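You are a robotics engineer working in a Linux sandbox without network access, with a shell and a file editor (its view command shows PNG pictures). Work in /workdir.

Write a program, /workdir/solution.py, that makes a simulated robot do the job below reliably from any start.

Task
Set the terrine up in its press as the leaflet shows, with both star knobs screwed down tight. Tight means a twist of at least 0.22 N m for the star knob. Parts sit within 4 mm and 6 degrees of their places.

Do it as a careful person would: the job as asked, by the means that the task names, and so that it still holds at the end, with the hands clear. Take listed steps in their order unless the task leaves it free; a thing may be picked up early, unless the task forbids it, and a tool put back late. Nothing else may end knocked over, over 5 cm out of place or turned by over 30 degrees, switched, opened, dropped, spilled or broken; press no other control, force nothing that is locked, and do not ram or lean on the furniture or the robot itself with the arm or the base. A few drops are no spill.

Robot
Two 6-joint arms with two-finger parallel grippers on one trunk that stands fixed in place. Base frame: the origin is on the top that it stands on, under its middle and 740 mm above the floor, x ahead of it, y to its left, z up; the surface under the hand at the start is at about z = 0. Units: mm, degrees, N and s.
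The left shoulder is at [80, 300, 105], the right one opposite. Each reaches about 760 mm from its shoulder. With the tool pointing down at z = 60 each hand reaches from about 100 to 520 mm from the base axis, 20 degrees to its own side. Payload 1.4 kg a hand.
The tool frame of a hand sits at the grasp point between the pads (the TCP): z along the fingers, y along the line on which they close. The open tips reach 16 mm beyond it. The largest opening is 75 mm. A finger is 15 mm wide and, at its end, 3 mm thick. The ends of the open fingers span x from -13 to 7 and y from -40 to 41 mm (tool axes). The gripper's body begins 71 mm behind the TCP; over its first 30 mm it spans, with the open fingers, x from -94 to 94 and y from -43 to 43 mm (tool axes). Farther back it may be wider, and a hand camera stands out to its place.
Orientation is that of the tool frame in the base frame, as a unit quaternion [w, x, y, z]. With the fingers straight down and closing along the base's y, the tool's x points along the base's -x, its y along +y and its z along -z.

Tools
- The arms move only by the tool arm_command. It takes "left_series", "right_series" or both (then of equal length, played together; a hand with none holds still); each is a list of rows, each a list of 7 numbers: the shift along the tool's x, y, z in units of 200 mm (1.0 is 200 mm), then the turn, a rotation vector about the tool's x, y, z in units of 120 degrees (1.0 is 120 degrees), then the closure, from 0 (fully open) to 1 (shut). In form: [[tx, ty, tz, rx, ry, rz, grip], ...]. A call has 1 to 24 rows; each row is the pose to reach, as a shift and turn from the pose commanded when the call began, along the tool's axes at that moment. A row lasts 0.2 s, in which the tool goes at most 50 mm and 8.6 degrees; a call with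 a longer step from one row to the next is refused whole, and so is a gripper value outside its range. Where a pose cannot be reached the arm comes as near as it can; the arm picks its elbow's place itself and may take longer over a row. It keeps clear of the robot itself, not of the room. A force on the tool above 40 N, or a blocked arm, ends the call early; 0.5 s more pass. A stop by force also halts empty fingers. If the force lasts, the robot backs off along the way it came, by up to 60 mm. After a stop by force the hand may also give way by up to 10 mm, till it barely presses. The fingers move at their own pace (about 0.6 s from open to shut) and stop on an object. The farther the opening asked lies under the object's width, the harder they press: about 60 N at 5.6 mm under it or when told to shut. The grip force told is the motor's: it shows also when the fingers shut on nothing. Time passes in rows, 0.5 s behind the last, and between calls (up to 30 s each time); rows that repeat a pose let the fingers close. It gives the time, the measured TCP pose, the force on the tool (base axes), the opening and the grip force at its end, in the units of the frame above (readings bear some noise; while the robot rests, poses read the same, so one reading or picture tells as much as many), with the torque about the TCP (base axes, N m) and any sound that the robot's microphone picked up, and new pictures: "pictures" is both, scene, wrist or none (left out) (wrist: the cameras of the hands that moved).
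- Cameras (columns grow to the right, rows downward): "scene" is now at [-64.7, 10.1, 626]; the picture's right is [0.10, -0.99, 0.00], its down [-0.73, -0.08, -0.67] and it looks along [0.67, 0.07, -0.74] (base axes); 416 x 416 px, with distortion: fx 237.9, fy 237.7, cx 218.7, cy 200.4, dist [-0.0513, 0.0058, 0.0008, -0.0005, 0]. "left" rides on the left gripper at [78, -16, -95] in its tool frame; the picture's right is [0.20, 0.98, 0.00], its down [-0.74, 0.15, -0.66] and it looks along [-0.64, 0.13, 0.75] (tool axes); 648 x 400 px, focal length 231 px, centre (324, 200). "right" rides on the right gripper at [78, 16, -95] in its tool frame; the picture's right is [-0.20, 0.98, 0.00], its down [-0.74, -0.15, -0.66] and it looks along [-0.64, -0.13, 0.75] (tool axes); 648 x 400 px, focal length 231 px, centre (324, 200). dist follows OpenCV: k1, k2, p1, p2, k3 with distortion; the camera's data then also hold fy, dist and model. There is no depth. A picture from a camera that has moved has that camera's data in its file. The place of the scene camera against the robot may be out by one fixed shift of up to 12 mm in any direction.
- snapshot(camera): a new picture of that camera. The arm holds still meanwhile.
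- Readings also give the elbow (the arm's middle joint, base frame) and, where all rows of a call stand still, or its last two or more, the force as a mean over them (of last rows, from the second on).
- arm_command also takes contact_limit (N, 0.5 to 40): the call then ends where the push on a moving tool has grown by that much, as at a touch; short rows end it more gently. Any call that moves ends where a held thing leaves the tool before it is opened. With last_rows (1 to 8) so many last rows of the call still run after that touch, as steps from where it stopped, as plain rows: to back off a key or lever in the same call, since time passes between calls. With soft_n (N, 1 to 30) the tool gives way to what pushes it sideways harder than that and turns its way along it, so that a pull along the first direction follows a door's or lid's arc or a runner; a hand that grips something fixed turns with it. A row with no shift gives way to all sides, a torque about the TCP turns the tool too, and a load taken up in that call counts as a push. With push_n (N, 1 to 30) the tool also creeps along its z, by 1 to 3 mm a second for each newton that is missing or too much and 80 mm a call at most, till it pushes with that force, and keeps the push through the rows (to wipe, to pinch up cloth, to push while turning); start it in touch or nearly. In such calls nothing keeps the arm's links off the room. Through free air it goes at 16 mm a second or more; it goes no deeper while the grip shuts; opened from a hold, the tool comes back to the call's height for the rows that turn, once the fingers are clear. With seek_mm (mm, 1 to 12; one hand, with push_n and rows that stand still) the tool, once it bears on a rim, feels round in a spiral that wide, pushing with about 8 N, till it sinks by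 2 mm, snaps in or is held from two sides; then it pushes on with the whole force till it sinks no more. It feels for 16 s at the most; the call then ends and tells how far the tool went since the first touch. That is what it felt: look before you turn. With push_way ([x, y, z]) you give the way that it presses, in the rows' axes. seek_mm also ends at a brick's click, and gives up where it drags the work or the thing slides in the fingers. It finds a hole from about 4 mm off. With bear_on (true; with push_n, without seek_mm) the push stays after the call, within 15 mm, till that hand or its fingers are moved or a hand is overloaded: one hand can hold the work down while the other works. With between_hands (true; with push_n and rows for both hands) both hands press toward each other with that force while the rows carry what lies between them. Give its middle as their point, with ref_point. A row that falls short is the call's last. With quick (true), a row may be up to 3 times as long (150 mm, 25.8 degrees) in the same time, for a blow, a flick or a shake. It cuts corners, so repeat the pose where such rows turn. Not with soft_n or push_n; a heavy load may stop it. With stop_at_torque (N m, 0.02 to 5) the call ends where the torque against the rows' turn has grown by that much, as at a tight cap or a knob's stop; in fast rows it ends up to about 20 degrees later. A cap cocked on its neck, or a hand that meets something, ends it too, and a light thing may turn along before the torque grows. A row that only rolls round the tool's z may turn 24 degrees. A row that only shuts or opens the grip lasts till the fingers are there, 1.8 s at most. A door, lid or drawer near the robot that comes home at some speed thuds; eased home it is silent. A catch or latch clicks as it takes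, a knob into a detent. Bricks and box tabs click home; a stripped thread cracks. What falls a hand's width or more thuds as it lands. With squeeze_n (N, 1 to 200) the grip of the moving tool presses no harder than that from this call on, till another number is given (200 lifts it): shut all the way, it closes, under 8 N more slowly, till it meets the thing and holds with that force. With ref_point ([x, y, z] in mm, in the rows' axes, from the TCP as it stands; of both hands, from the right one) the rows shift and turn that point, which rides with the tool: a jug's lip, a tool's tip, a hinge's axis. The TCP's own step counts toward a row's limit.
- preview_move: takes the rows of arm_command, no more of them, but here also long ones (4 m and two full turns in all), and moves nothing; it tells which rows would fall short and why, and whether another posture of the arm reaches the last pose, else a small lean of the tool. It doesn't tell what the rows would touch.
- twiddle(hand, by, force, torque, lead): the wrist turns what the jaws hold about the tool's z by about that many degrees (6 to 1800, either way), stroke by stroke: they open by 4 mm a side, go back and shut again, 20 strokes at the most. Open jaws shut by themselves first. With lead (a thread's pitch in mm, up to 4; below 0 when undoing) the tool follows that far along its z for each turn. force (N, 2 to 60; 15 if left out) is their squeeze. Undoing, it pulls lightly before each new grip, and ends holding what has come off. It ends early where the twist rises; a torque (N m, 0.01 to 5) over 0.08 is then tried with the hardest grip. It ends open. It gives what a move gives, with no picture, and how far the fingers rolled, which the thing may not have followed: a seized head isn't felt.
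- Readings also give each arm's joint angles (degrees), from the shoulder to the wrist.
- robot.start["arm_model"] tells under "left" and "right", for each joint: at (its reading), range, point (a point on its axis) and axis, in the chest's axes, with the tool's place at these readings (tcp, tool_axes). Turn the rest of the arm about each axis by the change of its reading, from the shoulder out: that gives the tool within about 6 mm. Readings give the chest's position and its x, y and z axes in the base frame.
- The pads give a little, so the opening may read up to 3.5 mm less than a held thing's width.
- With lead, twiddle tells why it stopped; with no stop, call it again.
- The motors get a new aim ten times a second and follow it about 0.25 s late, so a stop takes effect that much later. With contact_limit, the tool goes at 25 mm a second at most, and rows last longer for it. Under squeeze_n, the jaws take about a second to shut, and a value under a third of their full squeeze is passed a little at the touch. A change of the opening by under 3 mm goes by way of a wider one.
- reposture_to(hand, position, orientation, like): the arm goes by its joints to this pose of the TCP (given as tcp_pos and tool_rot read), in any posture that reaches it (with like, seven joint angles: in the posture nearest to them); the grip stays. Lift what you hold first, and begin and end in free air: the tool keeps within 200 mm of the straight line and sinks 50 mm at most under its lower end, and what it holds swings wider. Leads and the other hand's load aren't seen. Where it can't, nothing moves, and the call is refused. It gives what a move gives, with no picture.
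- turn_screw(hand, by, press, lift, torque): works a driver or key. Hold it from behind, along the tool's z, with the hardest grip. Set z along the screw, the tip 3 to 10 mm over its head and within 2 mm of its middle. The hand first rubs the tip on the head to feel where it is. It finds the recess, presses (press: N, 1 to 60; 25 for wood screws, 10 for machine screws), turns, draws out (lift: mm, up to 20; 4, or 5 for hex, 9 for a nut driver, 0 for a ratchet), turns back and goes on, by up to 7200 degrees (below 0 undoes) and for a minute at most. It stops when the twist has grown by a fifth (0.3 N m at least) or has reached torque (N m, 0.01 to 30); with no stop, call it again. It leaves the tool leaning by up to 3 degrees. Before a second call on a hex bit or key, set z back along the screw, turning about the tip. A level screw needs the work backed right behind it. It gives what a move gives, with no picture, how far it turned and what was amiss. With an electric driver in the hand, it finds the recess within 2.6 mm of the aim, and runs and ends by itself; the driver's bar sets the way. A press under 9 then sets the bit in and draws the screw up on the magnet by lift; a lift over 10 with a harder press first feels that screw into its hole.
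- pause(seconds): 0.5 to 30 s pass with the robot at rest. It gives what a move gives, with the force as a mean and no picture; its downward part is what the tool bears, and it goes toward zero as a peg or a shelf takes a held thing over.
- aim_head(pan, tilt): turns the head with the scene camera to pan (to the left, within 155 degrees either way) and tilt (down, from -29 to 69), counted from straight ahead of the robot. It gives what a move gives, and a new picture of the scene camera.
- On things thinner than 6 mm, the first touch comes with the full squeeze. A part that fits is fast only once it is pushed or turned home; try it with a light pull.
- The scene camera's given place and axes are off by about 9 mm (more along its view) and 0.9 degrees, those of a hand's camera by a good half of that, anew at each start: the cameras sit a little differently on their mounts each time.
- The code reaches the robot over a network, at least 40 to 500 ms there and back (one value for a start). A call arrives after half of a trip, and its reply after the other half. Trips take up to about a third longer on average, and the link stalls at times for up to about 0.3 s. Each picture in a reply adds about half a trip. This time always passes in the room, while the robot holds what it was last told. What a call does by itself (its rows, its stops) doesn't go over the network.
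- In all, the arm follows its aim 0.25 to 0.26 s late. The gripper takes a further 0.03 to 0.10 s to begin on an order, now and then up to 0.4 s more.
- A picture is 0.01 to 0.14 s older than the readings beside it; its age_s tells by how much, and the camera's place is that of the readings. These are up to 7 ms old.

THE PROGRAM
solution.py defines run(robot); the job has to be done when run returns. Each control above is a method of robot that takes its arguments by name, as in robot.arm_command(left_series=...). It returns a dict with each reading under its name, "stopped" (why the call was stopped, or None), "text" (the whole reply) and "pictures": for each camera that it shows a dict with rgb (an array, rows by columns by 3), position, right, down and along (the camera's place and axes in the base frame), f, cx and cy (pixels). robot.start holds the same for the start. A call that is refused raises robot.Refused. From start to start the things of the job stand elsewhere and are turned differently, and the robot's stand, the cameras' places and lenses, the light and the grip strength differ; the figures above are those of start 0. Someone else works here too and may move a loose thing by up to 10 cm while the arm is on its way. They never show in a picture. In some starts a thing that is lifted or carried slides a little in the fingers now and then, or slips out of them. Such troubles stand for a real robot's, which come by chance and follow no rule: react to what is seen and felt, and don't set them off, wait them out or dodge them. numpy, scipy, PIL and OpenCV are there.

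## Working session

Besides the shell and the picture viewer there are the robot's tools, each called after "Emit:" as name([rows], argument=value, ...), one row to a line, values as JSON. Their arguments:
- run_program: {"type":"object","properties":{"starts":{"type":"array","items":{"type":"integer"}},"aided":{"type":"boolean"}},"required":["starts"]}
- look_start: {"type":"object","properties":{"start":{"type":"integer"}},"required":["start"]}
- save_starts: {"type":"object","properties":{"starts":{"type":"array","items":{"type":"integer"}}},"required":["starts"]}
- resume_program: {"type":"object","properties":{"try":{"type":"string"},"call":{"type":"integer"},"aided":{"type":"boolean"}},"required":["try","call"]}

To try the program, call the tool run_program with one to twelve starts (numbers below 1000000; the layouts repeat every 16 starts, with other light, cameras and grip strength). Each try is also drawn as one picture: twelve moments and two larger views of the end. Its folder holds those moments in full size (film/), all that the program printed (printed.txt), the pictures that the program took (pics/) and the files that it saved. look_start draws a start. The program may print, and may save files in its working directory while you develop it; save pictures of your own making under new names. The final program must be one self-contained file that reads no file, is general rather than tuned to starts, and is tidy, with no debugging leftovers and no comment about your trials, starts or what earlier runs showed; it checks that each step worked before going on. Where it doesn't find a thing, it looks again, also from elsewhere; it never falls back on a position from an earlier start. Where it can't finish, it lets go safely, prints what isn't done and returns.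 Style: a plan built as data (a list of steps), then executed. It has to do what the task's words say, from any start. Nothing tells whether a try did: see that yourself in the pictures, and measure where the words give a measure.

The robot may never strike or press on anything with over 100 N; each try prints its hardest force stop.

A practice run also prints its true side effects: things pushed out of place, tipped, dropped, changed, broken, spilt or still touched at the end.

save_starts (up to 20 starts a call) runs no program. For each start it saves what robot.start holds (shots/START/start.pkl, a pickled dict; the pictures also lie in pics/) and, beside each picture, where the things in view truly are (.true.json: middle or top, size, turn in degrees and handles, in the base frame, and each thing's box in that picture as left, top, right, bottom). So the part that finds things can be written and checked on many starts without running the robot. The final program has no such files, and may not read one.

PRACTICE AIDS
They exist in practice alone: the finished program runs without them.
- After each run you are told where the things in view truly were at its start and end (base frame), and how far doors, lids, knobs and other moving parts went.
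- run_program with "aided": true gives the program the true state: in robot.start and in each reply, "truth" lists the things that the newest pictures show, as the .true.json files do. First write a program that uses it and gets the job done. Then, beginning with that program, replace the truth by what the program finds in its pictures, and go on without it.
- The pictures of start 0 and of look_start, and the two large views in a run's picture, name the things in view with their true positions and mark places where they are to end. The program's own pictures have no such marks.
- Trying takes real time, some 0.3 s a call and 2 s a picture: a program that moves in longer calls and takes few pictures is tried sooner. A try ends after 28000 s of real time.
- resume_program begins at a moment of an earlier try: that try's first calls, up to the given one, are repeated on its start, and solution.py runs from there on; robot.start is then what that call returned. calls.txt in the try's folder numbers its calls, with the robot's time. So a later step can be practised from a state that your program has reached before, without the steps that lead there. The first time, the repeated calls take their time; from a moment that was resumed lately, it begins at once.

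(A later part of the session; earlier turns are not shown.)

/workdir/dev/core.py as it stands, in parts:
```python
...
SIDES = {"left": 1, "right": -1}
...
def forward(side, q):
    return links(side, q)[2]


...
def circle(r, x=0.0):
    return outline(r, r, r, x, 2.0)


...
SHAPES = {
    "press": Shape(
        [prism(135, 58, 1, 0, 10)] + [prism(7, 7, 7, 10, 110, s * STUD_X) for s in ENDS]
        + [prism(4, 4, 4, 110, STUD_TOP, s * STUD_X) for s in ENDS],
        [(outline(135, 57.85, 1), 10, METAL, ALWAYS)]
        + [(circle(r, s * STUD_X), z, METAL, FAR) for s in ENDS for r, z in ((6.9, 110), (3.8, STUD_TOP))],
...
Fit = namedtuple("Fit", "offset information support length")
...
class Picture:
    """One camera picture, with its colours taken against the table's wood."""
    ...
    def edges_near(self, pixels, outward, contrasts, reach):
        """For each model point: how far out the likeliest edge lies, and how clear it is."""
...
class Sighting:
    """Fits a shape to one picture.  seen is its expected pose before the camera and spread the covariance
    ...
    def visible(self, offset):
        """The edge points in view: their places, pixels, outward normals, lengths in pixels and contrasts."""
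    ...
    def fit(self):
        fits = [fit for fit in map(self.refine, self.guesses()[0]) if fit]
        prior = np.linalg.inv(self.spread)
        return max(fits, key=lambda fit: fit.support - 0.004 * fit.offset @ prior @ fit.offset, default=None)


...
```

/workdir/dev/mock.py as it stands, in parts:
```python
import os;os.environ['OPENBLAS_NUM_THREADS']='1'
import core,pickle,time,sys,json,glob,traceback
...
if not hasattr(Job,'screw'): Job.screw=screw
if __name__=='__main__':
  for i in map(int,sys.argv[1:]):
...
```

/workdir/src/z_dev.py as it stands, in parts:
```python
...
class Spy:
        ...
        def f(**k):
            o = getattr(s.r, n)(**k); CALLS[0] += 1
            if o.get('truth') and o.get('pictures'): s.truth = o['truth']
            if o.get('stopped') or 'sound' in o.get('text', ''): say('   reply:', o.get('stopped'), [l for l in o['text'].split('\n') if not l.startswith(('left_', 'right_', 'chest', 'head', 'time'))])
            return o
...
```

```bash
cd /workdir; cut -c1-220 runs/013_start0/say.txt
```

```text
[8]    obs left fingers* OK s0.95 l874 [ 4.2 -3.   1.8  0.  -0.1  0.2] m2 at [324.3 127.7 169.9] true None 0.1s
[9]    obs left press OK s0.87 l414 [-2.  -0.7  1.4 -0.1 -0.2  0.4] m0 at [379.2  17.   66.7] true ([380.0, 17.0, 67.0], -2.0, 0) 0.1s
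[11]    obs left press OK s0.72 l814 [ 3.3  1.7  0.  -0.3  0.3 -0.4] m3 at [379.8  17.9  66.7] true ([380.0, 17.0, 67.0], -2.0, 0) 0.1s
[13]    obs left press OK s0.65 l838 [ 0.6  0.1 -0.   0.1 -0.2  0.1] m1 at [380.   17.6  66.7] true ([380.0, 17.0, 67.0], -2.0, 0) 0.1s
[15]    obs left press OK s0.80 l888 [ 3.4  1.7  3.8 -0.1 -0.5  0. ] m6 at [380.7  17.1  66.7] true ([380.0, 17.0, 67.0], -2.0, 0) 0.1s
[15] Step(kind='tray', base='press', x=0, height=10, entry=10) 16.25 ('left', (0, -41.25, 5.5, 0), array([ -28.2,   -0. , -177.8]))
[17]    obs left tray OK s0.80 l942 [ 1.5 -1.2  0.3 -0.1 -0.1  0.1] m0 at [286.3 259.   10. ] true ([287.0, 258.0, 10.0], 164.0, 0) 0.1s
[19]    obs left tray OK s0.80 l1127 [-0.9 -0.4  0.  -0.1 -0.3  0.1] m3 at [287.8 258.7  10.1] true ([287.0, 258.0, 10.0], 164.0, 0) 0.0s
[24]    obs left tray* OK s0.83 l1010 [ 0.5  0.4  0.1  0.2  0.2 -0.1] m0 at [284.8 258.5  33.4] true ([284.0, 258.0, 33.0], 164.0, 0) 0.1s
[26]    obs left press OK s0.93 l197 [ 0.7 -1.9  0.7 -0.3 -0.2  0.1] m2 at [380.6  16.9  66.7] true ([380.0, 17.0, 67.0], -2.0, 0) 0.1s
[26]    obs left tray* OK s0.78 l1010 [-0.   0.2  0.1  0.4  0.  -0. ] m0 at [380.8  16.9  44.6] true ([382.0, 17.0, 43.0], 178.0, 0) 0.1s
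[29]    obs left press OK s0.94 l204 [ 0.4  0.1  0.1 -0.1 -0.   0.2] m1 at [380.6  16.9  66.7] true ([380.0, 17.0, 67.0], -2.0, 0) 0.1s
[29]    obs left tray* OK s0.79 l1009 [-0.   0.2  0.2  0.2  0.1 -0.1] m0 at [380.   17.3  34.6] true ([381.0, 17.0, 33.0], 178.0, 0) 0.1s
[30]    down 5.0 [-0.8  1.9  9.3  0.4  0.4  0.1] [0.0, -0.4, 2.0]
[31]    obs left press OK s0.95 l199 [-0.  -0.4  0.1 -0.  -0.  -0. ] m0 at [380.6  16.9  66.7] true ([380.0, 17.0, 67.0], -2.0, 0) 0.0s
[31]    obs left tray* OK s0.77 l1009 [0.  0.1 0.1 0.  0.  0. ] m0 at [381.3  15.3  29.3] true ([382.0, 16.0, 28.0], 178.0, 0) 0.1s
[35]    obs left press OK s0.88 l166 [ 0.3 -0.7  0.2 -0.1 -0.1  0. ] m0 at [380.6  16.9  66.7] true ([380.0, 17.0, 67.0], -2.0, 0) 0.1s
[35]    obs left tray OK s0.86 l979 [ 2.9 -0.9 -7.   0.3 -0.1 -0.1] m9 at [380.9  15.9  24.9] true ([381.0, 16.0, 21.0], 178.0, 0) 0.1s
[35] Step(kind='mould', base='tray', x=0, height=3, entry=17) 26.4 ('left', (-24, 0, 28, 0), array([ -28.2,   -0. , -177.8]))
[37]    obs left mould OK s0.63 l666 [-2.5 -0.2  1.5  0.2  0.2 -0.1] m1 at [558.2 242.   30. ] true ([557.0, 241.0, 30.0], -169.0, 0) 0.1s
[39]    obs left mould OK s0.61 l772 [-0.7 -0.2 -0.1  0.1  0.3  0.2] m5 at [557.4 242.2  30. ] true ([557.0, 241.0, 30.0], -169.0, 0) 0.1s
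[45]    obs left mould* OK s0.60 l739 [-2.5 -0.9  1.  -1.2  0.6 -0.1] m3 at [552.1 244.   51.6] true ([549.0, 243.0, 49.0], -169.0, 2) 0.2s
[47]    obs left press OK s0.69 l440 [ 0.7  0.3  1.4 -0.  -0.2  0.2] m2 at [381.5  16.3  66.8] true ([380.0, 17.0, 67.0], -2.0, 0) 0.1s
[47]    obs left tray OK s0.76 l197 [-0.3 -0.1 -0.7 -0.3  0.1 -0.1] m1 at [380.9  15.8  24. ] true ([381.0, 16.0, 21.0], 178.0, 0) 0.0s
[47]    obs left mould* OK s0.57 l643 [ 0.6  0.2  0.3 -0.3 -0.2 -0.3] m3 at [377.5  17.3  75.8] true ([375.0, 18.0, 77.0], 178.0, 1) 0.1s
[50]    obs left press OK s0.84 l310 [-0.4 -0.7  1.  -0.1 -0.  -0. ] m2 at [381.3  16.2  66.8] true ([380.0, 17.0, 67.0], -2.0, 0) 0.1s
[50]    obs left tray OK s0.75 l194 [-0.1 -0.  -0.1 -0.  -0.   0. ] m0 at [380.9  15.8  23.8] true ([381.0, 16.0, 21.0], 178.0, 0) 0.0s
[50]    obs left mould* OK s0.57 l621 [ 0.6  0.3  0.3 -0.1 -0.1 -0.4] m2 at [380.2  15.2  69.3] true ([378.0, 17.0, 70.0], 178.0, 1) 0.1s
[56]    down 8.5 [ 4.4 -2.3  8.9 -0.6 -0.6 -0.1] [0.0, 0.3, -3.6]
[57]    down 0 [ 0.4 -1.8  2.7 -0.2 -0.2  0.2] [1.1, -2.1, -1.9]
[58]    down -4 [ 0.4  0.5 -1.9  0.   0.1 -0. ] [0.7, 0.3, -1.3]
[59]    down -8 [-0.8 -1.2 -2.3  0.   0.1  0.2] [0.1, -0.9, 1.1]
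[60]    obs left press OK s0.84 l255 [ 0.8  0.8  0.2 -0.  -0.   0.2] m1 at [381.3  16.2  66.8] true ([380.0, 17.0, 67.0], -2.0, 0) 0.1s
[60]    obs left tray OK s0.63 l445 [-0.   0.3 -1.4 -0.1  0.1 -0.1] m12 at [380.9  15.7  23.1] true ([380.0, 16.0, 21.0], 178.0, 0) 0.0s
[60]    obs left mould* OK s0.59 l438 [ 0.1  0.2 -0.   0.3 -0.  -0.2] m1 at [380.9  16.3  45. ] true ([379.0, 17.0, 45.0], 179.0, 1) 0.1s
[64]    obs left press OK s0.77 l800 [-0.8 -0.7  1.2  0.1 -0.1 -0.1] m5 at [381.   16.2  66.8] true ([380.0, 17.0, 67.0], -2.0, 0) 0.1s
[64]    obs left tray OK s0.62 l481 [ 0.2  0.1 -1.4  0.1 -0.3  0.1] m8 at [380.9  15.5  21.7] true ([380.0, 16.0, 21.0], 178.0, 0) 0.0s
[64]    obs left mould OK s0.66 l536 [ 1.  -0.2 -1.3  0.   0.   0.7] m1 at [380.   16.4  43.4] true ([379.0, 17.0, 45.0], 178.0, 0) 0.1s
[64] Step(kind='plate', base='mould', x=0, height=48, entry=12) 18.14 ('right', (0, 0, 17, 90), array([ 23.5, -23.5,  87.8]))
[70]    obs right fingers* OK s0.89 l856 [ 0.3  2.3  1.4 -0.  -0.   0.1] m1 at [ 360.7 -153.1  183.8] true None 0.1s
[71]    obs right press OK s0.82 l581 [-8.9 -0.8 -3.4 -1.   0.8  1.8] m4 at [381.7  16.3  66.8] true ([380.0, 17.0, 67.0], -2.0, 0) 0.1s
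[73]    obs right press OK s0.81 l758 [ 3.8 -1.1 -4.5 -0.7 -0.4 -0. ] m6 at [381.9  16.6  66.8] true ([380.0, 17.0, 67.0], -2.0, 0) 0.1s
[75]    obs right press OK s0.76 l574 [ 1.   0.6  0.7  0.2 -0.6 -0.3] m5 at [381.9  16.6  66.8] true ([380.0, 17.0, 67.0], -2.0, 0) 0.1s
[77]    obs right press OK s0.80 l764 [ 2.6 -1.9  0.7  0.  -0.4 -0.2] m3 at [381.8  16.5  66.8] true ([380.0, 17.0, 67.0], -2.0, 0) 0.1s
[79]    obs right plate OK s0.44 l984 [-1.6 -5.1  4.7 -1.2 -0.  -0.8] m9 at [ 565.  -400.9   18. ] true ([565.0, -399.0, 18.0], 59.0, 0) 0.1s
[81]    obs right plate FAIL s0.39 l1122 [ 0.1 -1.6  0.6 -0.4  0.  -0.2] m3 at [ 565.  -400.9   18. ] true ([565.0, -399.0, 18.0], 59.0, 0) 0.0s
[84] TROUBLE the plate has been moved
[84] Step(kind='plate', base='mould', x=0, height=48, entry=12) 15.37 ('right', (0, 0, 17, 90), array([ 23.5, -23.5,  87.8]))
[86]    obs right plate OK s0.45 l1015 [ 1.7 -1.9  1.5 -0.8  0.  -0.5] m4 at [ 565.4 -397.9   18. ] true ([565.0, -399.0, 18.0], 59.0, 0) 0.1s
[88]    obs right plate FAIL s0.41 l1107 [-2.9 -2.4  0.2 -0.4  0.1 -0.6] m10 at [ 565.4 -397.9   18. ] true ([565.0, -399.0, 18.0], 59.0, 0) 0.0s
[91] TROUBLE the plate has been moved
[91] Step(kind='plate', base='mould', x=0, height=48, entry=12) 15.37 ('right', (0, 0, 17, 90), array([ 23.5, -23.5,  87.8]))
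[93]    obs right plate OK s0.45 l1010 [-1.  -2.4  0.7 -0.7  0.  -0.8] m3 at [ 565.1 -400.1   17.9] true ([565.0, -399.0, 18.0], 59.0, 0) 0.1s
[95]    obs right plate FAIL s0.39 l1113 [-0.3 -1.1  0.8 -0.4 -0.  -0.2] m2 at [ 565.1 -400.1   17.9] true ([565.0, -399.0, 18.0], 59.0, 0) 0.0s
[98] TROUBLE the plate has been moved
[98] Step(kind='plate', base='mould', x=0, height=48, entry=12) 15.36 ('right', (0, 0, 17, 90), array([ 23.5, -23.5,  87.8]))
[100]    obs right plate OK s0.44 l1007 [ 1.8 -1.5  1.3 -0.7 -0.1 -0.5] m3 at [ 565.3 -397.8   18. ] true ([565.0, -399.0, 18.0], 59.0, 0) 0.1s
[102]    obs right plate FAIL s0.40 l1114 [-2.4 -1.9  0.7 -0.3  0.  -0.6] m6 at [ 565.3 -397.8   18. ] true ([565.0, -399.0, 18.0], 59.0, 0) 0.1s
[105] TROUBLE the plate has been moved
[105] Step(kind='block', base='plate', x=-46.5, height=8, entry=6) 12.37 ('right', (0, 0, 14, 0), array([ 28.2, -11.7, 132.6]))
[107]    obs right block OK s0.66 l162 [-4.  -3.  -3.5  0.3 -0.3  0. ] m9 at [ 405.8 -229.6   19.8] true ([399.0, -230.0, 20.0], 143.0, 0) 0.0s
[109]    obs right block OK s0.65 l188 [-1.4  1.1 -0.5  0.1 -0.  -0.1] m3 at [ 406.5 -230.5   19.7] true ([399.0, -230.0, 20.0], 143.0, 0) 0.0s
[114]    obs right block* OK s0.60 l107 [ 1.9  1.4  2.5 -1.   0.5  0.1] m3 at [ 402.6 -230.5   44.5] true ([398.0, -229.0, 43.0], 143.0, 0) 0.0s
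[116]    obs right press FAIL None None  at [381.6  16.5  66.8] true ([380.0, 17.0, 67.0], -2.0, 0) 0.0s
[116]    obs right plate OK s0.57 l575 [ 1.2 -2.   3.4 -0.4 -0.6 -0.3] m6 at [ 565.3 -399.2   18.1] true ([565.0, -399.0, 18.0], 59.0, 0) 0.1s
[116]    obs right block* OK s0.55 l113 [-3.  -2.8 -4.3 -2.5  2.5  0. ] m7 at [ 539.7 -437.4   37.7] true ([535.0, -439.0, 43.0], 163.0, 2) 0.0s
[118]    obs right press FAIL None None  at [381.5  16.6  66.8] true ([380.0, 17.0, 67.0], -2.0, 0) 0.0s
[118]    obs right plate OK s0.55 l597 [-0.1 -0.7  0.5 -0.1 -0.1  0. ] m1 at [ 565.5 -399.4   18.1] true ([565.0, -399.0, 18.0], 59.0, 0) 0.0s
[118]    obs right block* OK s0.54 l112 [-0.6 -0.5 -0.5  0.4 -0.4 -0. ] m0 at [ 540.8 -437.9   39.9] true ([535.0, -440.0, 45.0], 163.0, 4) 0.0s
[124]    down 3.0 [-0.7  1.   5.4 -0.   0.2 -0.2] [4.4, -1.9, 0.7]
[125]    down 0 [-1.4 -1.2  4.5  0.   0.4  0.1] [5.2, -2.0, 3.0]
[126]    obs right press FAIL None None  at [381.5  16.6  66.8] true ([380.0, 17.0, 67.0], -2.0, 0) 0.0s
[126]    obs right plate OK s0.54 l571 [ 0.7 -0.7  1.3 -0.2 -0.2  0. ] m1 at [ 565.5 -399.3   18.2] true ([565.0, -399.0, 18.0], 59.0, 0) 0.0s
[126]    obs right block* OK s0.67 l56 [-0.3 -0.2 -0.2 -0.6  0.5 -0. ] m0 at [ 542.2 -438.5   31.3] true ([536.0, -440.0, 37.0], 163.0, 4) 0.0s
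[130]    obs right press FAIL None None  at [381.5  16.6  66.8] true ([380.0, 17.0, 67.0], -2.0, 0) 0.0s
[130]    obs right plate OK s0.55 l550 [-2.3 -1.3  0.1 -0.1 -0.  -0.2] m4 at [ 565.5 -400.    18.2] true ([565.0, -399.0, 18.0], 59.0, 0) 0.0s
[130]    obs right block FAIL s0.09 l131 [-2.3  6.3 -0.3  0.1  0.1 -0.2] m10 at [ 542.4 -438.7   31.3] true ([601.0, -459.0, 13.0], -100.0, 90) 0.0s
[130] Step(kind='block', base='plate', x=46.5, height=8, entry=6) 12.76 ('right', (0, 0, 14, 0), array([ -39. ,  -10.4, -145.5]))
[132]    obs right block OK s0.74 l168 [-5.1  4.3 -4.2 -0.3 -0.5  0.1] m13 at [ 473.8 -232.5   19.8] true ([465.0, -233.0, 20.0], -140.0, 0) 0.1s
[134]    obs right block OK s0.73 l196 [-0.2 -0.  -1.4 -0.1 -0.2  0. ] m2 at [ 474.8 -232.2   19.7] true ([465.0, -233.0, 20.0], -140.0, 0) 0.0s
[139]    obs right block* OK s0.64 l109 [-0.5  0.9 -0.8  0.6  0.3 -0.1] m1 at [ 475.8 -232.7   39.6] true ([465.0, -233.0, 41.0], -140.0, 0) 0.0s
[141]    obs right press FAIL None None  at [381.2  16.5  66.8] true ([380.0, 17.0, 67.0], -2.0, 0) 0.0s
[141]    obs right plate FAIL s0.42 l728 [-0.5 -2.4  0.7 -0.6 -0.3 -0.2] m6 at [ 564.9 -400.2   18.3] true ([565.0, -399.0, 18.0], 59.0, 0) 0.1s
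[141]    obs right block* OK s0.58 l107 [ 1.3 -1.1  1.  -1.7 -2.3  0.1] m2 at [ 589.  -361.4   58.7] true ([581.0, -362.0, 60.0], -122.0, 1) 0.0s
[143]    obs right press FAIL None None  at [381.2  16.5  66.8] true ([380.0, 17.0, 67.0], -2.0, 0) 0.0s
[143]    obs right plate FAIL s0.40 l825 [-1.  -2.6  1.4 -1.1  0.2  0. ] m16 at [ 564.9 -400.2   18.3] true ([565.0, -399.0, 18.0], 59.0, 0) 0.1s
[143]    obs right block* OK s0.48 l68 [ 0.1 -0.3 -5.8 -1.4 -2.3  0. ] m9 at [ 589.4 -361.1   32.5] true ([580.0, -362.0, 39.0], -121.0, 2) 0.0s
[146]    down 3.0 [ 1.   1.1  4.4  0.5 -0.1 -0.2] [0.5, 0.2, 2.3]
[147]    down 0 [-0.7  2.1  3.3  0.8  0.2  0. ] [0.9, -1.0, 2.0]
[148]    obs right press FAIL None None  at [381.2  16.5  66.8] true ([380.0, 17.0, 67.0], -2.0, 0) 0.0s
[148]    obs right plate FAIL s0.36 l857 [-0.  -2.1  1.2 -1.   0.2  0.2] m15 at [ 564.9 -400.2   18.3] true ([565.0, -399.0, 18.0], 59.0, 0) 0.1s
[148]    obs right block* OK s0.68 l69 [ 0.7 -0.7 -0.  -0.8 -1.   0. ] m1 at [ 590.5 -360.8   31.5] true ([581.0, -363.0, 38.0], -121.0, 6) 0.0s
[152]    obs right press FAIL None None  at [381.2  16.5  66.8] true ([380.0, 17.0, 67.0], -2.0, 0) 0.0s
[152]    obs right plate OK s0.51 l552 [-0.9 -2.9  0.7 -0.8  0.   0.1] m9 at [ 564.9 -400.3   18.1] true ([565.0, -399.0, 18.0], 59.0, 0) 0.1s
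[152]    obs right block FAIL s0.08 l132 [ 0.8  0.  -0.7 -0.1  0.1 -0. ] m0 at [ 590.6 -360.7   31.6] true ([649.0, -306.0, 13.0], -27.0, 90) 0.0s
[152] Step(kind='bar', base='press', x=0, height=111, entry=23) 27.79 ('right', (0, 0, 1.5, 0), array([ -64.5,   -0. , -168. ]))
[154]    obs right bar OK s0.96 l382 [5.  0.1 3.7 0.5 0.  0.5] m7 at [551.3 -87.7   6.2] true ([553.0, -83.0, 6.0], -92.0, 0) 0.1s
[156]    obs right bar OK s0.96 l444 [-0.   0.7  1.   0.1  0.1  0. ] m1 at [551.5 -87.9   6.2] true ([553.0, -83.0, 6.0], -92.0, 0) 0.1s
[161]    reply: stopped in row 8 (right hand): the held thing left the tool; the commanded pose is now the measured one ["right joints allow a turn about the tool's z of: [20.0, -40.0]", 'stopped in row 8 (right hand): t
[161] TROUBLE the right arm stopped: stopped in row 8 (right hand): the held thing left the tool; the commanded pose is now the measured one
[161] real 311 cpu 9
```

View /workdir/runs/013_start0/film.png

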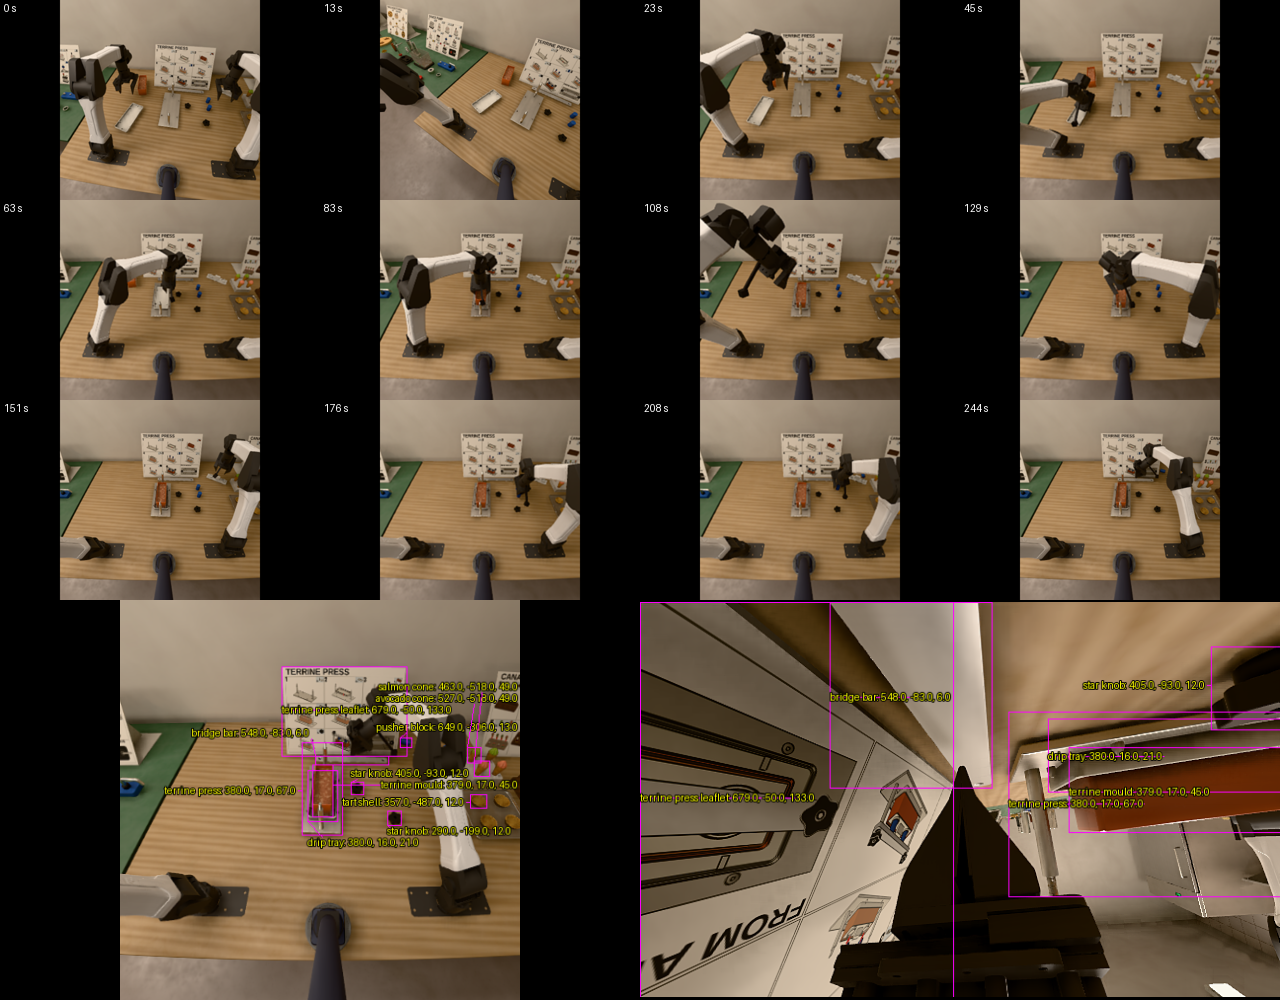

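```bash
cd /workdir/dev; cat > ov.py <<'E'
import os;os.environ['OPENBLAS_NUM_THREADS']='1'
import pickle,sys,glob
from core import *
np.set_printoptions(precision=2, suppress=True, linewidth=200)
def load(run): return pickle.load(open(glob.glob(f'/workdir/runs/{run}*/log.pkl')[0],'rb'))
def pic(e):
    p=Picture(e['data'],e['wood']);p.covered=np.unpackbits(e['covered'])[:p.covered.size].reshape(p.covered.shape);return p
def sight(e,p=None,shape=None):
    return Sighting(p or pic(e),shape or SHAPES[e['thing']],e['seen'],e['spread'],[(SHAPES[k],q) for k,q in e['others']])
def draw(e,refit=True,size=640,over=True,gamma=0.75,pad=12):
    S=sight(e);f=S.fit() if refit else (e['fit'] and Fit(*e['fit']))
    off=f.offset if f else np.zeros(6)
    pts,px,out,ln,c=S.visible(off)
    if len(px)<3: px=np.array([[0,0],[647,399.]]);over=False
    lo=np.maximum(px.min(0)-pad,0).astype(int);hi=np.minimum(px.max(0)+pad,S.picture.size).astype(int)
    k=min(size/(hi-lo)[0],size*0.75/(hi-lo)[1])
    im=(255*(e['data']['rgb'][lo[1]:hi[1],lo[0]:hi[0]]/255.)**gamma).astype(np.uint8)
    im=cv2.resize(im,None,fx=k,fy=k,interpolation=cv2.INTER_CUBIC)
    if over:
        m,cl=S.picture.edges_near(px,out,c,2)
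        for p,w in zip(px,cl):
            q=((p+0.5-lo)*k-0.5).round().astype(int);cv2.circle(im,tuple(map(int,q)),1,(0,255,0) if w>0.4 else (255,0,255),-1)
    o=np.zeros((int(size*0.75)+1,size+1,3),np.uint8);o[:im.shape[0],:im.shape[1]]=im
    cv2.putText(o,'%d %s%s %s'%(e['n'],e['thing'],'*'*e['held'],f and '%.2f'%f.support),(3,14),0,0.5,(255,255,0),1)
    return o
def mont(ims,cols=2,name='a'):
    while len(ims)%cols: ims.append(np.zeros_like(ims[0]))
    cv2.imwrite(f'/workdir/v/{name}.png',np.vstack([np.hstack(ims[i:i+cols]) for i in range(0,len(ims),cols)])[...,::-1])
if __name__=='__main__':
    L=load(sys.argv[1]);kind=sys.argv[2];ns=list(map(int,sys.argv[3:]))
    E=[e for e in L if e['kind']=='obs' and e['thing']==kind and (not ns or e['n'] in ns)]
    n=len(E);size=640 if n<=4 else 430 if n<=9 else 320
    mont([draw(e,size=size,over=not os.environ.get('RAW'),refit=not os.environ.get('OLD')) for e in E[:16]],2 if n<=4 else 3 if n<=9 else 4,os.environ.get('O','a'))
E
python3 ov.py 013 plate 79 81 116 141; RAW=1 O=b python3 ov.py 013 plate 79 81 116 141
```

```text
(no output)
```

View /workdir/v/a.png

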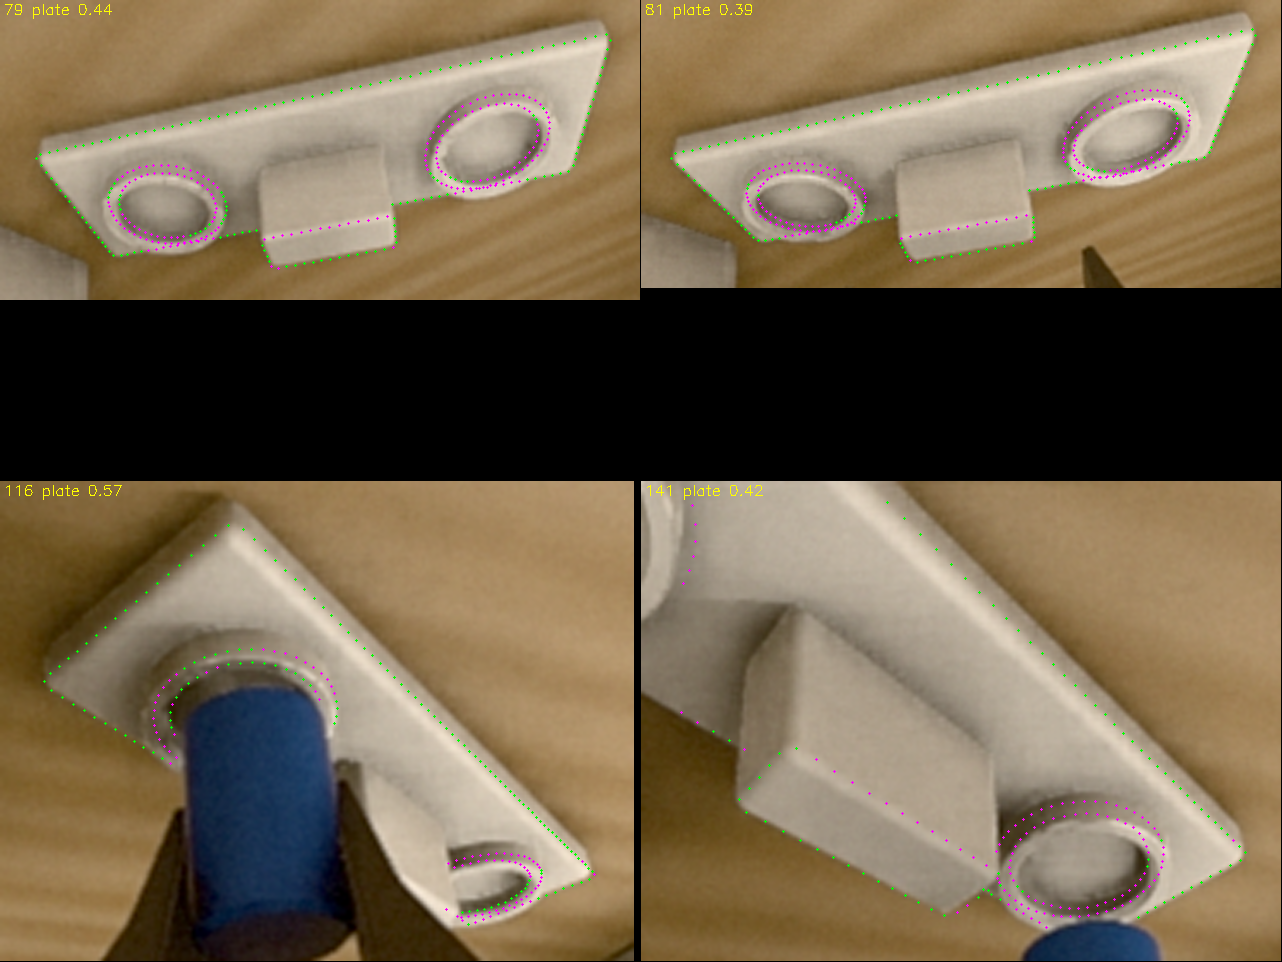

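```bash
cd /workdir/dev; OLD=1 python3 ov.py 013 block 107 109 114 116 118 126 134 139 148; OLD=1 O=b python3 ov.py 013 mould 37 39 45 64; python3 - <<'E'
from ov import *
L=load('013')
for e in L:
    if e['kind']=='move' and (e['n'] in range(19,24) or e['n'] in range(40,45) or e['n'] in range(109,114) or e['n']>154): print(e['n'],e['h'],e['w'],e['f'],e['tq'],(e['aims'][-1]-e['q']),e['sag'],forward(SIDES[e['h']],e['q'])[:3,3])
E
```

```text
20 left 27.8 [-0.2, -0.7, 1.0] [0.02, 0.0, 0.06] [-0.44  0.16  0.13 -0.22 -0.53 -0.6 ] [0. 0. 0. 0. 0. 0.] [268.7 220.6  28. ]
21 left 27.8 [-0.1, -2.2, 1.7] [0.04, 0.03, 0.03] [-0.4   0.04  0.59 -0.45 -0.51 -0.54] [0. 0. 0. 0. 0. 0.] [271.8 219.6  21. ]
22 left 2.2 [0.9, -0.9, 3.6] [0.14, 0.12, 0.04] [-0.37  0.13  0.52 -0.39 -0.3  -0.42] [0. 0. 0. 0. 0. 0.] [271.6 219.2  21. ]
23 left 2.2 [-0.1, -0.8, -1.9] [-0.01, -0.05, 0.01] [-0.17 -0.42 -1.1   0.5  -0.03 -0.36] [ 0.   -0.15 -0.19 -0.04  0.22 -0.07] [269.7 220.1  44.4]
40 left 74.6 [0.7, -0.5, 1.5] [0.01, 0.02, 0.07] [-0.38  0.79  0.58 -0.51 -0.51 -0.47] [0. 0. 0. 0. 0. 0.] [529.6 236.4  53.2]
41 left 74.6 [1.2, -0.3, 1.4] [0.04, 0.04, 0.05] [-0.41  0.84  0.33 -0.34 -0.49 -0.51] [0. 0. 0. 0. 0. 0.] [530.4 236.4  43.8]
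42 left 74.6 [0.4, 0.3, 1.0] [-0.01, -0.01, 0.03] [-0.4   0.84  0.01  0.16 -0.61 -0.55] [0. 0. 0. 0. 0. 0.] [529.6 238.   40.2]
43 left 56.0 [-2.2, -0.7, 1.7] [0.17, -0.04, 0.03] [-0.29  0.74  0.17  0.05 -0.08 -0.26] [0. 0. 0. 0. 0. 0.] [529.6 237.6  40.1]
44 left 56.0 [-2.9, -0.5, -6.2] [-0.01, 0.08, 0.04] [-0.24 -2.24 -1.88 -1.3  -0.1  -0.41] [ 0.   -1.69 -1.07 -0.35  0.22  0.01] [522.6 238.9  61.7]
110 right 56.0 [-0.2, -0.3, 1.9] [-0.03, 0.02, -0.05] [-0.23  0.36  0.84 -0.86 -0.45 -0.26] [0. 0. 0. 0. 0. 0.] [ 398.2 -232.2   34.7]
111 right 56.0 [-0.1, 0.6, 1.9] [-0.08, 0.03, 0.02] [-0.1   0.44  0.76 -0.92 -0.45  0.2 ] [0. 0. 0. 0. 0. 0.] [ 399.9 -231.3   26.9]
112 right 23.7 [1.6, 0.7, 3.7] [-0.02, 0.12, 0.0] [-0.11  0.53  0.53 -0.54 -0.24  0.3 ] [0. 0. 0. 0. 0. 0.] [ 400.1 -230.7   26.6]
113 right 23.7 [0.3, 0.6, -1.9] [-0.04, -0.05, -0.03] [-0.02 -0.77 -0.62  0.42 -0.11  0.2 ] [ 0.   -0.05 -0.04 -0.01  0.   -0.  ] [ 399.2 -231.    49.5]
155 right 56.3 [5.4, 0.4, 0.5] [-0.06, -0.02, 0.01] [ 0.23 -0.59 -0.42  0.35 -0.38  0.4 ] [0. 0. 0. 0. 0. 0.] [ 553.7 -104.7   43.2]
157 right 56.3 [-0.1, -0.3, 1.3] [0.04, 0.0, 0.05] [ 0.19  0.97  0.4  -0.19  0.36  0.26] [0. 0. 0. 0. 0. 0.] [555.  -93.9  27.2]
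158 right 56.3 [-1.0, -0.8, 2.4] [-0.03, -0.07, -0.01] [ 0.35  1.24  0.28 -0.59  0.44  0.43] [0. 0. 0. 0. 0. 0.] [553.8 -92.1  20.7]
159 right 56.3 [-3.8, -1.2, 0.8] [0.0, 0.02, 0.0] [ 0.41  1.06  0.43 -1.01  0.65  0.52] [0. 0. 0. 0. 0. 0.] [552.2 -91.7  14.2]
160 right 27.5 [-5.7, -2.4, 1.8] [0.13, -0.04, 0.07] [ 0.36  1.15  0.25 -0.46  0.66  0.33] [0. 0. 0. 0. 0. 0.] [553.4 -90.9  14.4]
161 right 0.0 [-0.9, 0.2, 0.2] [0.03, 0.0, 0.01] [ 0.25 -0.21 -1.87  1.31 -0.44  0.06] [ 0.   -0.88 -0.49 -0.13 -1.11  0.01] [553.6 -90.   35.6]
```

View /workdir/v/a.png

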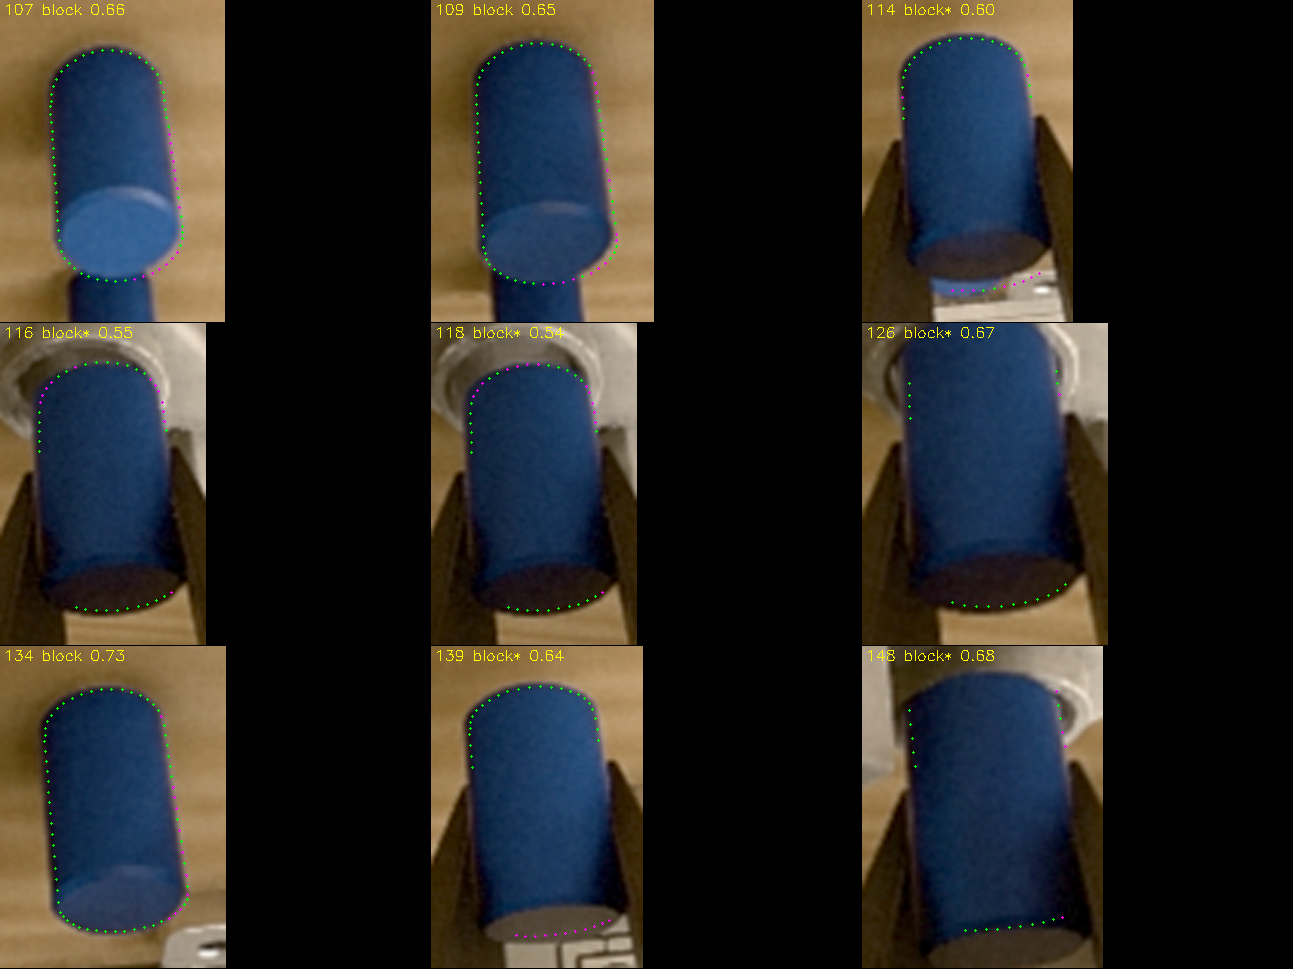

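View /workdir/v/b.png

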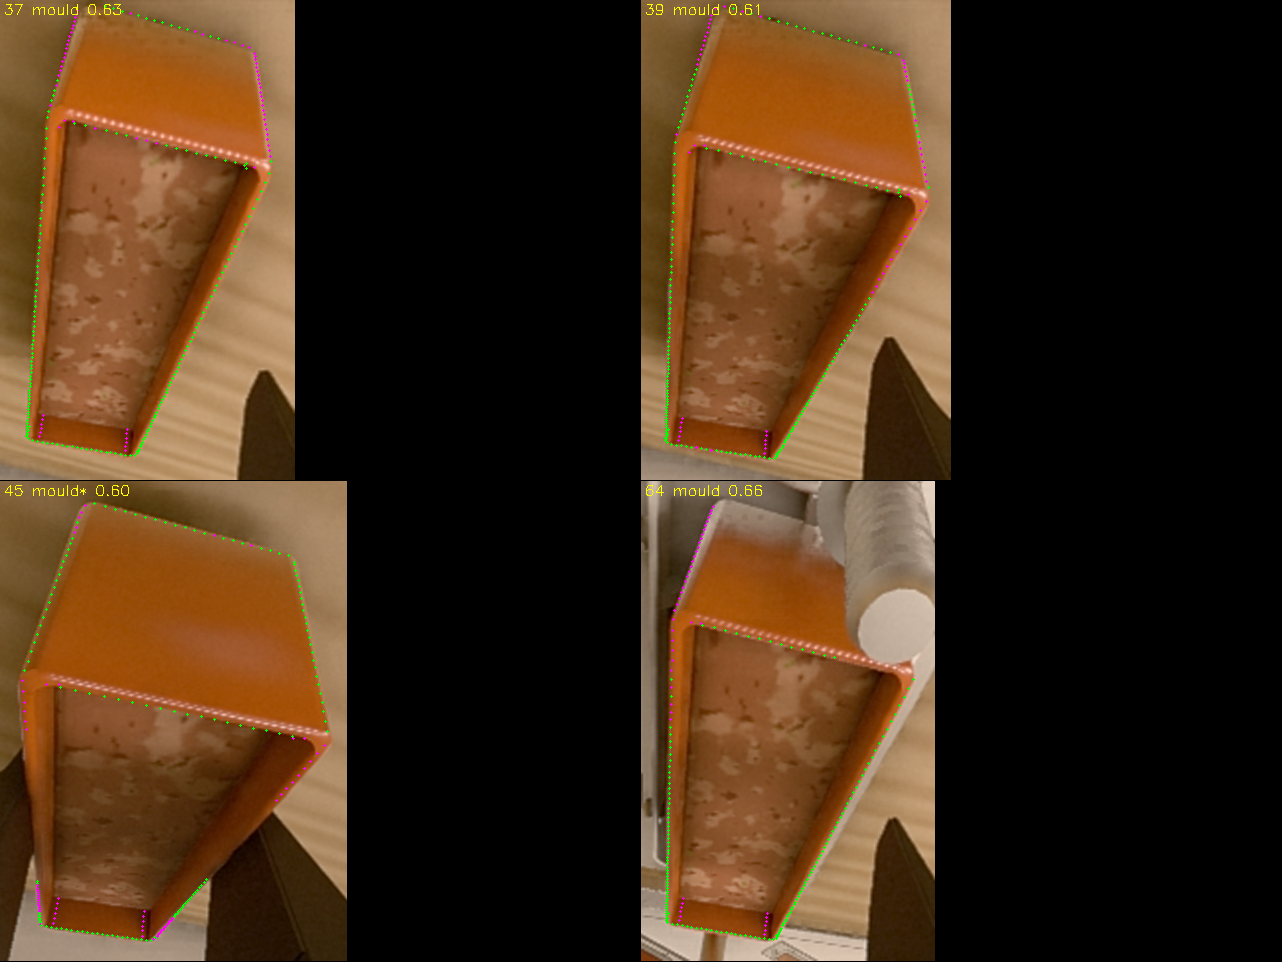

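```bash
cd /workdir/dev; cat > st.py <<'E'
from ov import *
def jac(side,q):
    T=forward(side,q);P=forward(side,q+np.eye(6)*0.01)
    return np.c_[(P[:,:3,3]-T[:3,3])/1000,Rotation.from_matrix(P[:,:3,:3]@T[:3,:3].T).as_rotvec()]/np.radians(0.01)
if __name__=='__main__':
  R=[]
  for run in sys.argv[1:]:
    for e in load(run):
        if e['kind']=='move' and e['w']>0.5: R.append(np.r_[-jac(SIDES[e['h']],e['q'])@np.r_[e['f'],e['tq']],e['aims'][-1]-e['q']])
  R=np.array(R);print(len(R))
  for j in range(6):
    A=np.c_[R[:,6+j],np.ones(len(R))];k=np.linalg.lstsq(A,R[:,j],rcond=None)[0];print(j,k.round(3),'res',(A@k-R[:,j]).std().round(3),'range',R[:,6+j].std().round(2),R[:,j].std().round(2))
E
python3 st.py 013
```

```text
100
0 [0.46 0.  ] res 0.304 range 0.25 0.33
1 [ 0.59 -0.08] res 0.703 range 0.92 0.89
2 [1.2  0.02] res 0.727 range 0.6 1.02
3 [-0.21 -0.09] res 0.68 range 0.7 0.7
4 [0.06 0.02] res 0.123 range 0.51 0.13
5 [0.09 0.  ] res 0.089 range 0.37 0.09
```

```bash
cd /workdir/dev; python3 - <<'E'
from st import *
L=load('013')
for e in L:
    if e['kind']=='move' and e['n'] in list(range(23,34))+list(range(44,63))+[124,125,146,147]: print(e['n'],'lag',(e['aims'][-1]-e['q']),'sag',e['sag'],'dq',np.round(e['q']-e['q0'],1),e['f'],np.round(-jac(SIDES[e['h']],e['q'])@np.r_[e['f'],e['tq']],1))
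E
```

```text
23 lag [-0.17 -0.42 -1.1   0.5  -0.03 -0.36] sag [ 0.   -0.15 -0.19 -0.04  0.22 -0.07] dq [-0.2 -2.5 -3.8  6.4 -0.2 -0.2] [-0.1, -0.8, -1.9] [-0.2 -0.3 -0.4  0.   0.1 -0. ]
25 lag [ 0.14  0.57  0.39 -0.31  0.53  0.37] sag [ 0.   -0.29 -0.18  0.    0.2  -0.07] dq [ 25.9  51.1 -64.8  17.6  11.   38.2] [0.8, 0.6, 0.6] [ 0.4  0.2  0.2  0.  -0.1  0. ]
27 lag [ 0.22  0.27  0.73 -0.61  0.65  0.5 ] sag [ 0.   -0.29 -0.18  0.01  0.2  -0.07] dq [ 0.1  0.7  0.3 -0.8  0.1  0.1] [0.6, -0.5, 0.8] [-0.   0.4  0.4  0.2  0.1  0. ]
28 lag [ 0.08  0.08  0.43 -0.44  0.75  0.27] sag [ 0.   -0.29 -0.18  0.01  0.2  -0.07] dq [-0.2 -0.   0.9 -0.4 -0.1  0.4] [1.0, -0.8, 0.0] [0.  0.  0.3 0.2 0.1 0. ]
30 lag [ 0.18  0.6   0.63 -0.65  0.62 -0.05] sag [ 0.   -0.29 -0.18  0.01  0.2  -0.07] dq [ 0.2  0.2  0.9 -1.6  0.2  0.1] [0.0, -0.4, 2.0] [-0.2  0.9  0.6  0.1  0.1  0. ]
32 lag [ 0.09 -0.05  0.11 -0.1   0.14  0.03] sag [0. 0. 0. 0. 0. 0.] dq [-0.1  0.  -0.1  0.1 -0.1 -0. ] [-0.9, 1.1, -0.8] [ 0.1 -0.4 -0.6 -0.4 -0.   0. ]
33 lag [ 0.08 -0.01  0.06 -0.04  0.15  0.07] sag [0. 0. 0. 0. 0. 0.] dq [ 0.  -0.   0.  -0.1 -0.  -0. ] [-0.9, 1.3, -0.5] [ 0.1 -0.3 -0.5 -0.3 -0.   0.1]
44 lag [-0.24 -2.24 -1.88 -1.3  -0.1  -0.41] sag [ 0.   -1.69 -1.07 -0.35  0.22  0.01] dq [-0.1 -0.1 -4.9  6.8 -0.   0. ] [-2.9, -0.5, -6.2] [-0.4 -3.  -2.5 -0.9  0.2 -0. ]
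46 lag [ 0.06 -0.74 -0.83 -1.41  1.13  0.04] sag [ 0.   -1.44 -1.06 -0.33  0.55  0.01] dq [ 36.7 -16.9  19.8  -1.    5.2  23.6] [0.5, 0.5, -2.8] [ 0.2 -1.2 -0.9 -0.2  0.   0.1]
48 lag [-0.1  -1.74 -0.26 -2.03  1.22  0.25] sag [ 0.   -1.44 -1.06 -0.33  0.54  0.02] dq [-0.1 -0.   1.2 -1.3  0.1  0.3] [1.4, -1.5, -3.7] [-0.1 -1.5 -0.6  0.3  0.2 -0. ]
49 lag [ 0.11 -2.19 -0.07 -2.22  1.22 -0.43] sag [ 0.   -1.46 -1.08 -0.35  0.56  0.02] dq [ 0.2  0.   0.3 -1.2  0.2 -0.1] [1.6, -1.7, -4.5] [-0.  -1.8 -0.8  0.3  0.1 -0.1]
51 lag [-0.16 -2.28 -0.9  -1.26  0.99  0.37] sag [ 0.   -1.44 -1.06 -0.33  0.54  0.02] dq [-0.2 -0.   0.9 -0.2  0.   0.4] [-1.0, 0.5, -6.5] [-0.2 -2.7 -2.2 -0.6  0.2  0.1]
52 lag [ 0.1  -2.45 -1.1  -2.06  0.93  0.01] sag [ 0.   -1.45 -1.07 -0.34  0.55  0.02] dq [ 0.3 -0.  -0.4  0.2  0.1  0. ] [-0.2, 1.1, -6.8] [ 0.3 -2.7 -2.2 -0.5  0.   0. ]
53 lag [-0.14 -2.57 -0.53 -2.08  0.67 -0.24] sag [ 0.   -1.46 -1.08 -0.37  0.54  0.03] dq [-0.3 -0.   0.  -0.8 -0.1 -0.2] [0.9, -2.8, -5.5] [-0.5 -2.2 -1.   0.3  0.3 -0.1]
54 lag [ 0.1  -2.62 -0.43 -1.98  0.75  0.1 ] sag [ 0.   -1.46 -1.08 -0.37  0.54  0.03] dq [ 0.3 -0.   0.2 -0.1  0.   0.2] [3.8, -3.6, -4.0] [-0.  -1.6  0.1  1.   0.1 -0.1]
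55 lag [-0.12 -2.48 -0.75 -1.26  0.64 -0.23] sag [ 0.   -1.45 -1.08 -0.36  0.54  0.03] dq [-0.3 -0.2  0.4 -0.1 -0.  -0.3] [2.6, -3.1, -4.4] [-0.2 -1.7 -0.2  0.8  0.2 -0.2]
56 lag [ 0.1  -0.69 -0.8  -1.71  0.58  0.38] sag [ 0.   -1.44 -1.06 -0.33  0.54  0.02] dq [ 0.3  0.3  2.1 -1.5 -0.   0.2] [0.0, 0.3, -3.6] [ 0.  -1.5 -1.2 -0.3  0.1  0.1]
57 lag [-0.1  -0.79 -0.2  -1.67  0.55  0.22] sag [ 0.   -1.45 -1.06 -0.35  0.54  0.03] dq [-0.3  0.4  1.  -1.9 -0.   0. ] [1.1, -2.1, -1.9] [-0.3 -0.8 -0.1  0.3  0.3 -0.1]
58 lag [ 0.14 -0.67 -0.58 -1.    0.49 -0.1 ] sag [ 0.   -1.45 -1.07 -0.36  0.55  0.03] dq [ 0.3  0.   1.1 -1.5  0.1  0. ] [0.7, 0.3, -1.3] [ 0.3 -0.6 -0.4 -0.1 -0.1 -0. ]
59 lag [-0.1  -0.47 -0.03 -1.71  0.03 -0.39] sag [ 0.   -1.45 -1.07 -0.36  0.55  0.03] dq [-0.3 -0.   0.1 -0.1 -0.  -0. ] [0.1, -0.9, 1.1] [-0.2  0.2  0.3 -0.   0.  -0.1]
61 lag [-0.03 -0.04  0.02 -0.07  0.01  0.01] sag [0. 0. 0. 0. 0. 0.] dq [ 0.   0.  -0.   0.1 -0.  -0. ] [-1.7, 0.2, 0.3] [-0.4 -0.  -0.4 -0.4  0.1  0.1]
62 lag [-0.13 -0.03  0.06 -0.13 -0.02 -0.09] sag [0. 0. 0. 0. 0. 0.] dq [ 0.1 -0.  -0.   0.1  0.   0.1] [-0.6, -0.9, -0.3] [-0.4 -0.1  0.   0.1  0.2 -0. ]
124 lag [-0.14 -0.64  0.69 -0.66 -0.41  0.27] sag [ 0.   -0.07 -0.04 -0.01 -0.01 -0.  ] dq [-0.1 -0.2  2.3 -1.9 -0.3  0. ] [4.4, -1.9, 0.7] [ 0.3  0.6  1.3  1.2 -0.1  0.2]
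125 lag [ 0.13 -0.47  0.85 -0.7  -0.23 -0.01] sag [ 0.   -0.07 -0.04 -0.01 -0.01 -0.  ] dq [ 0.3 -0.2  0.6 -0.7  0.1  0. ] [5.2, -2.0, 3.0] [ 0.2  1.7  2.   1.4 -0.1  0.2]
146 lag [-0.18  0.96 -0.27  0.17  0.08 -0.15] sag [ 0.   -0.07 -0.05 -0.02 -0.04 -0.  ] dq [-0.   0.   1.4 -1.7  0.5 -0. ] [0.5, 0.2, 2.3] [-0.2  1.2  0.8  0.2  0.1  0. ]
147 lag [-0.1   0.91 -0.33  0.25 -0.56  0.03] sag [ 0.   -0.07 -0.05 -0.02 -0.04 -0.  ] dq [ 0.   0.1  0.2 -0.6 -0.2 -0. ] [0.9, -1.0, 2.0] [ 0.5  1.   0.9  0.4 -0.1  0. ]
```

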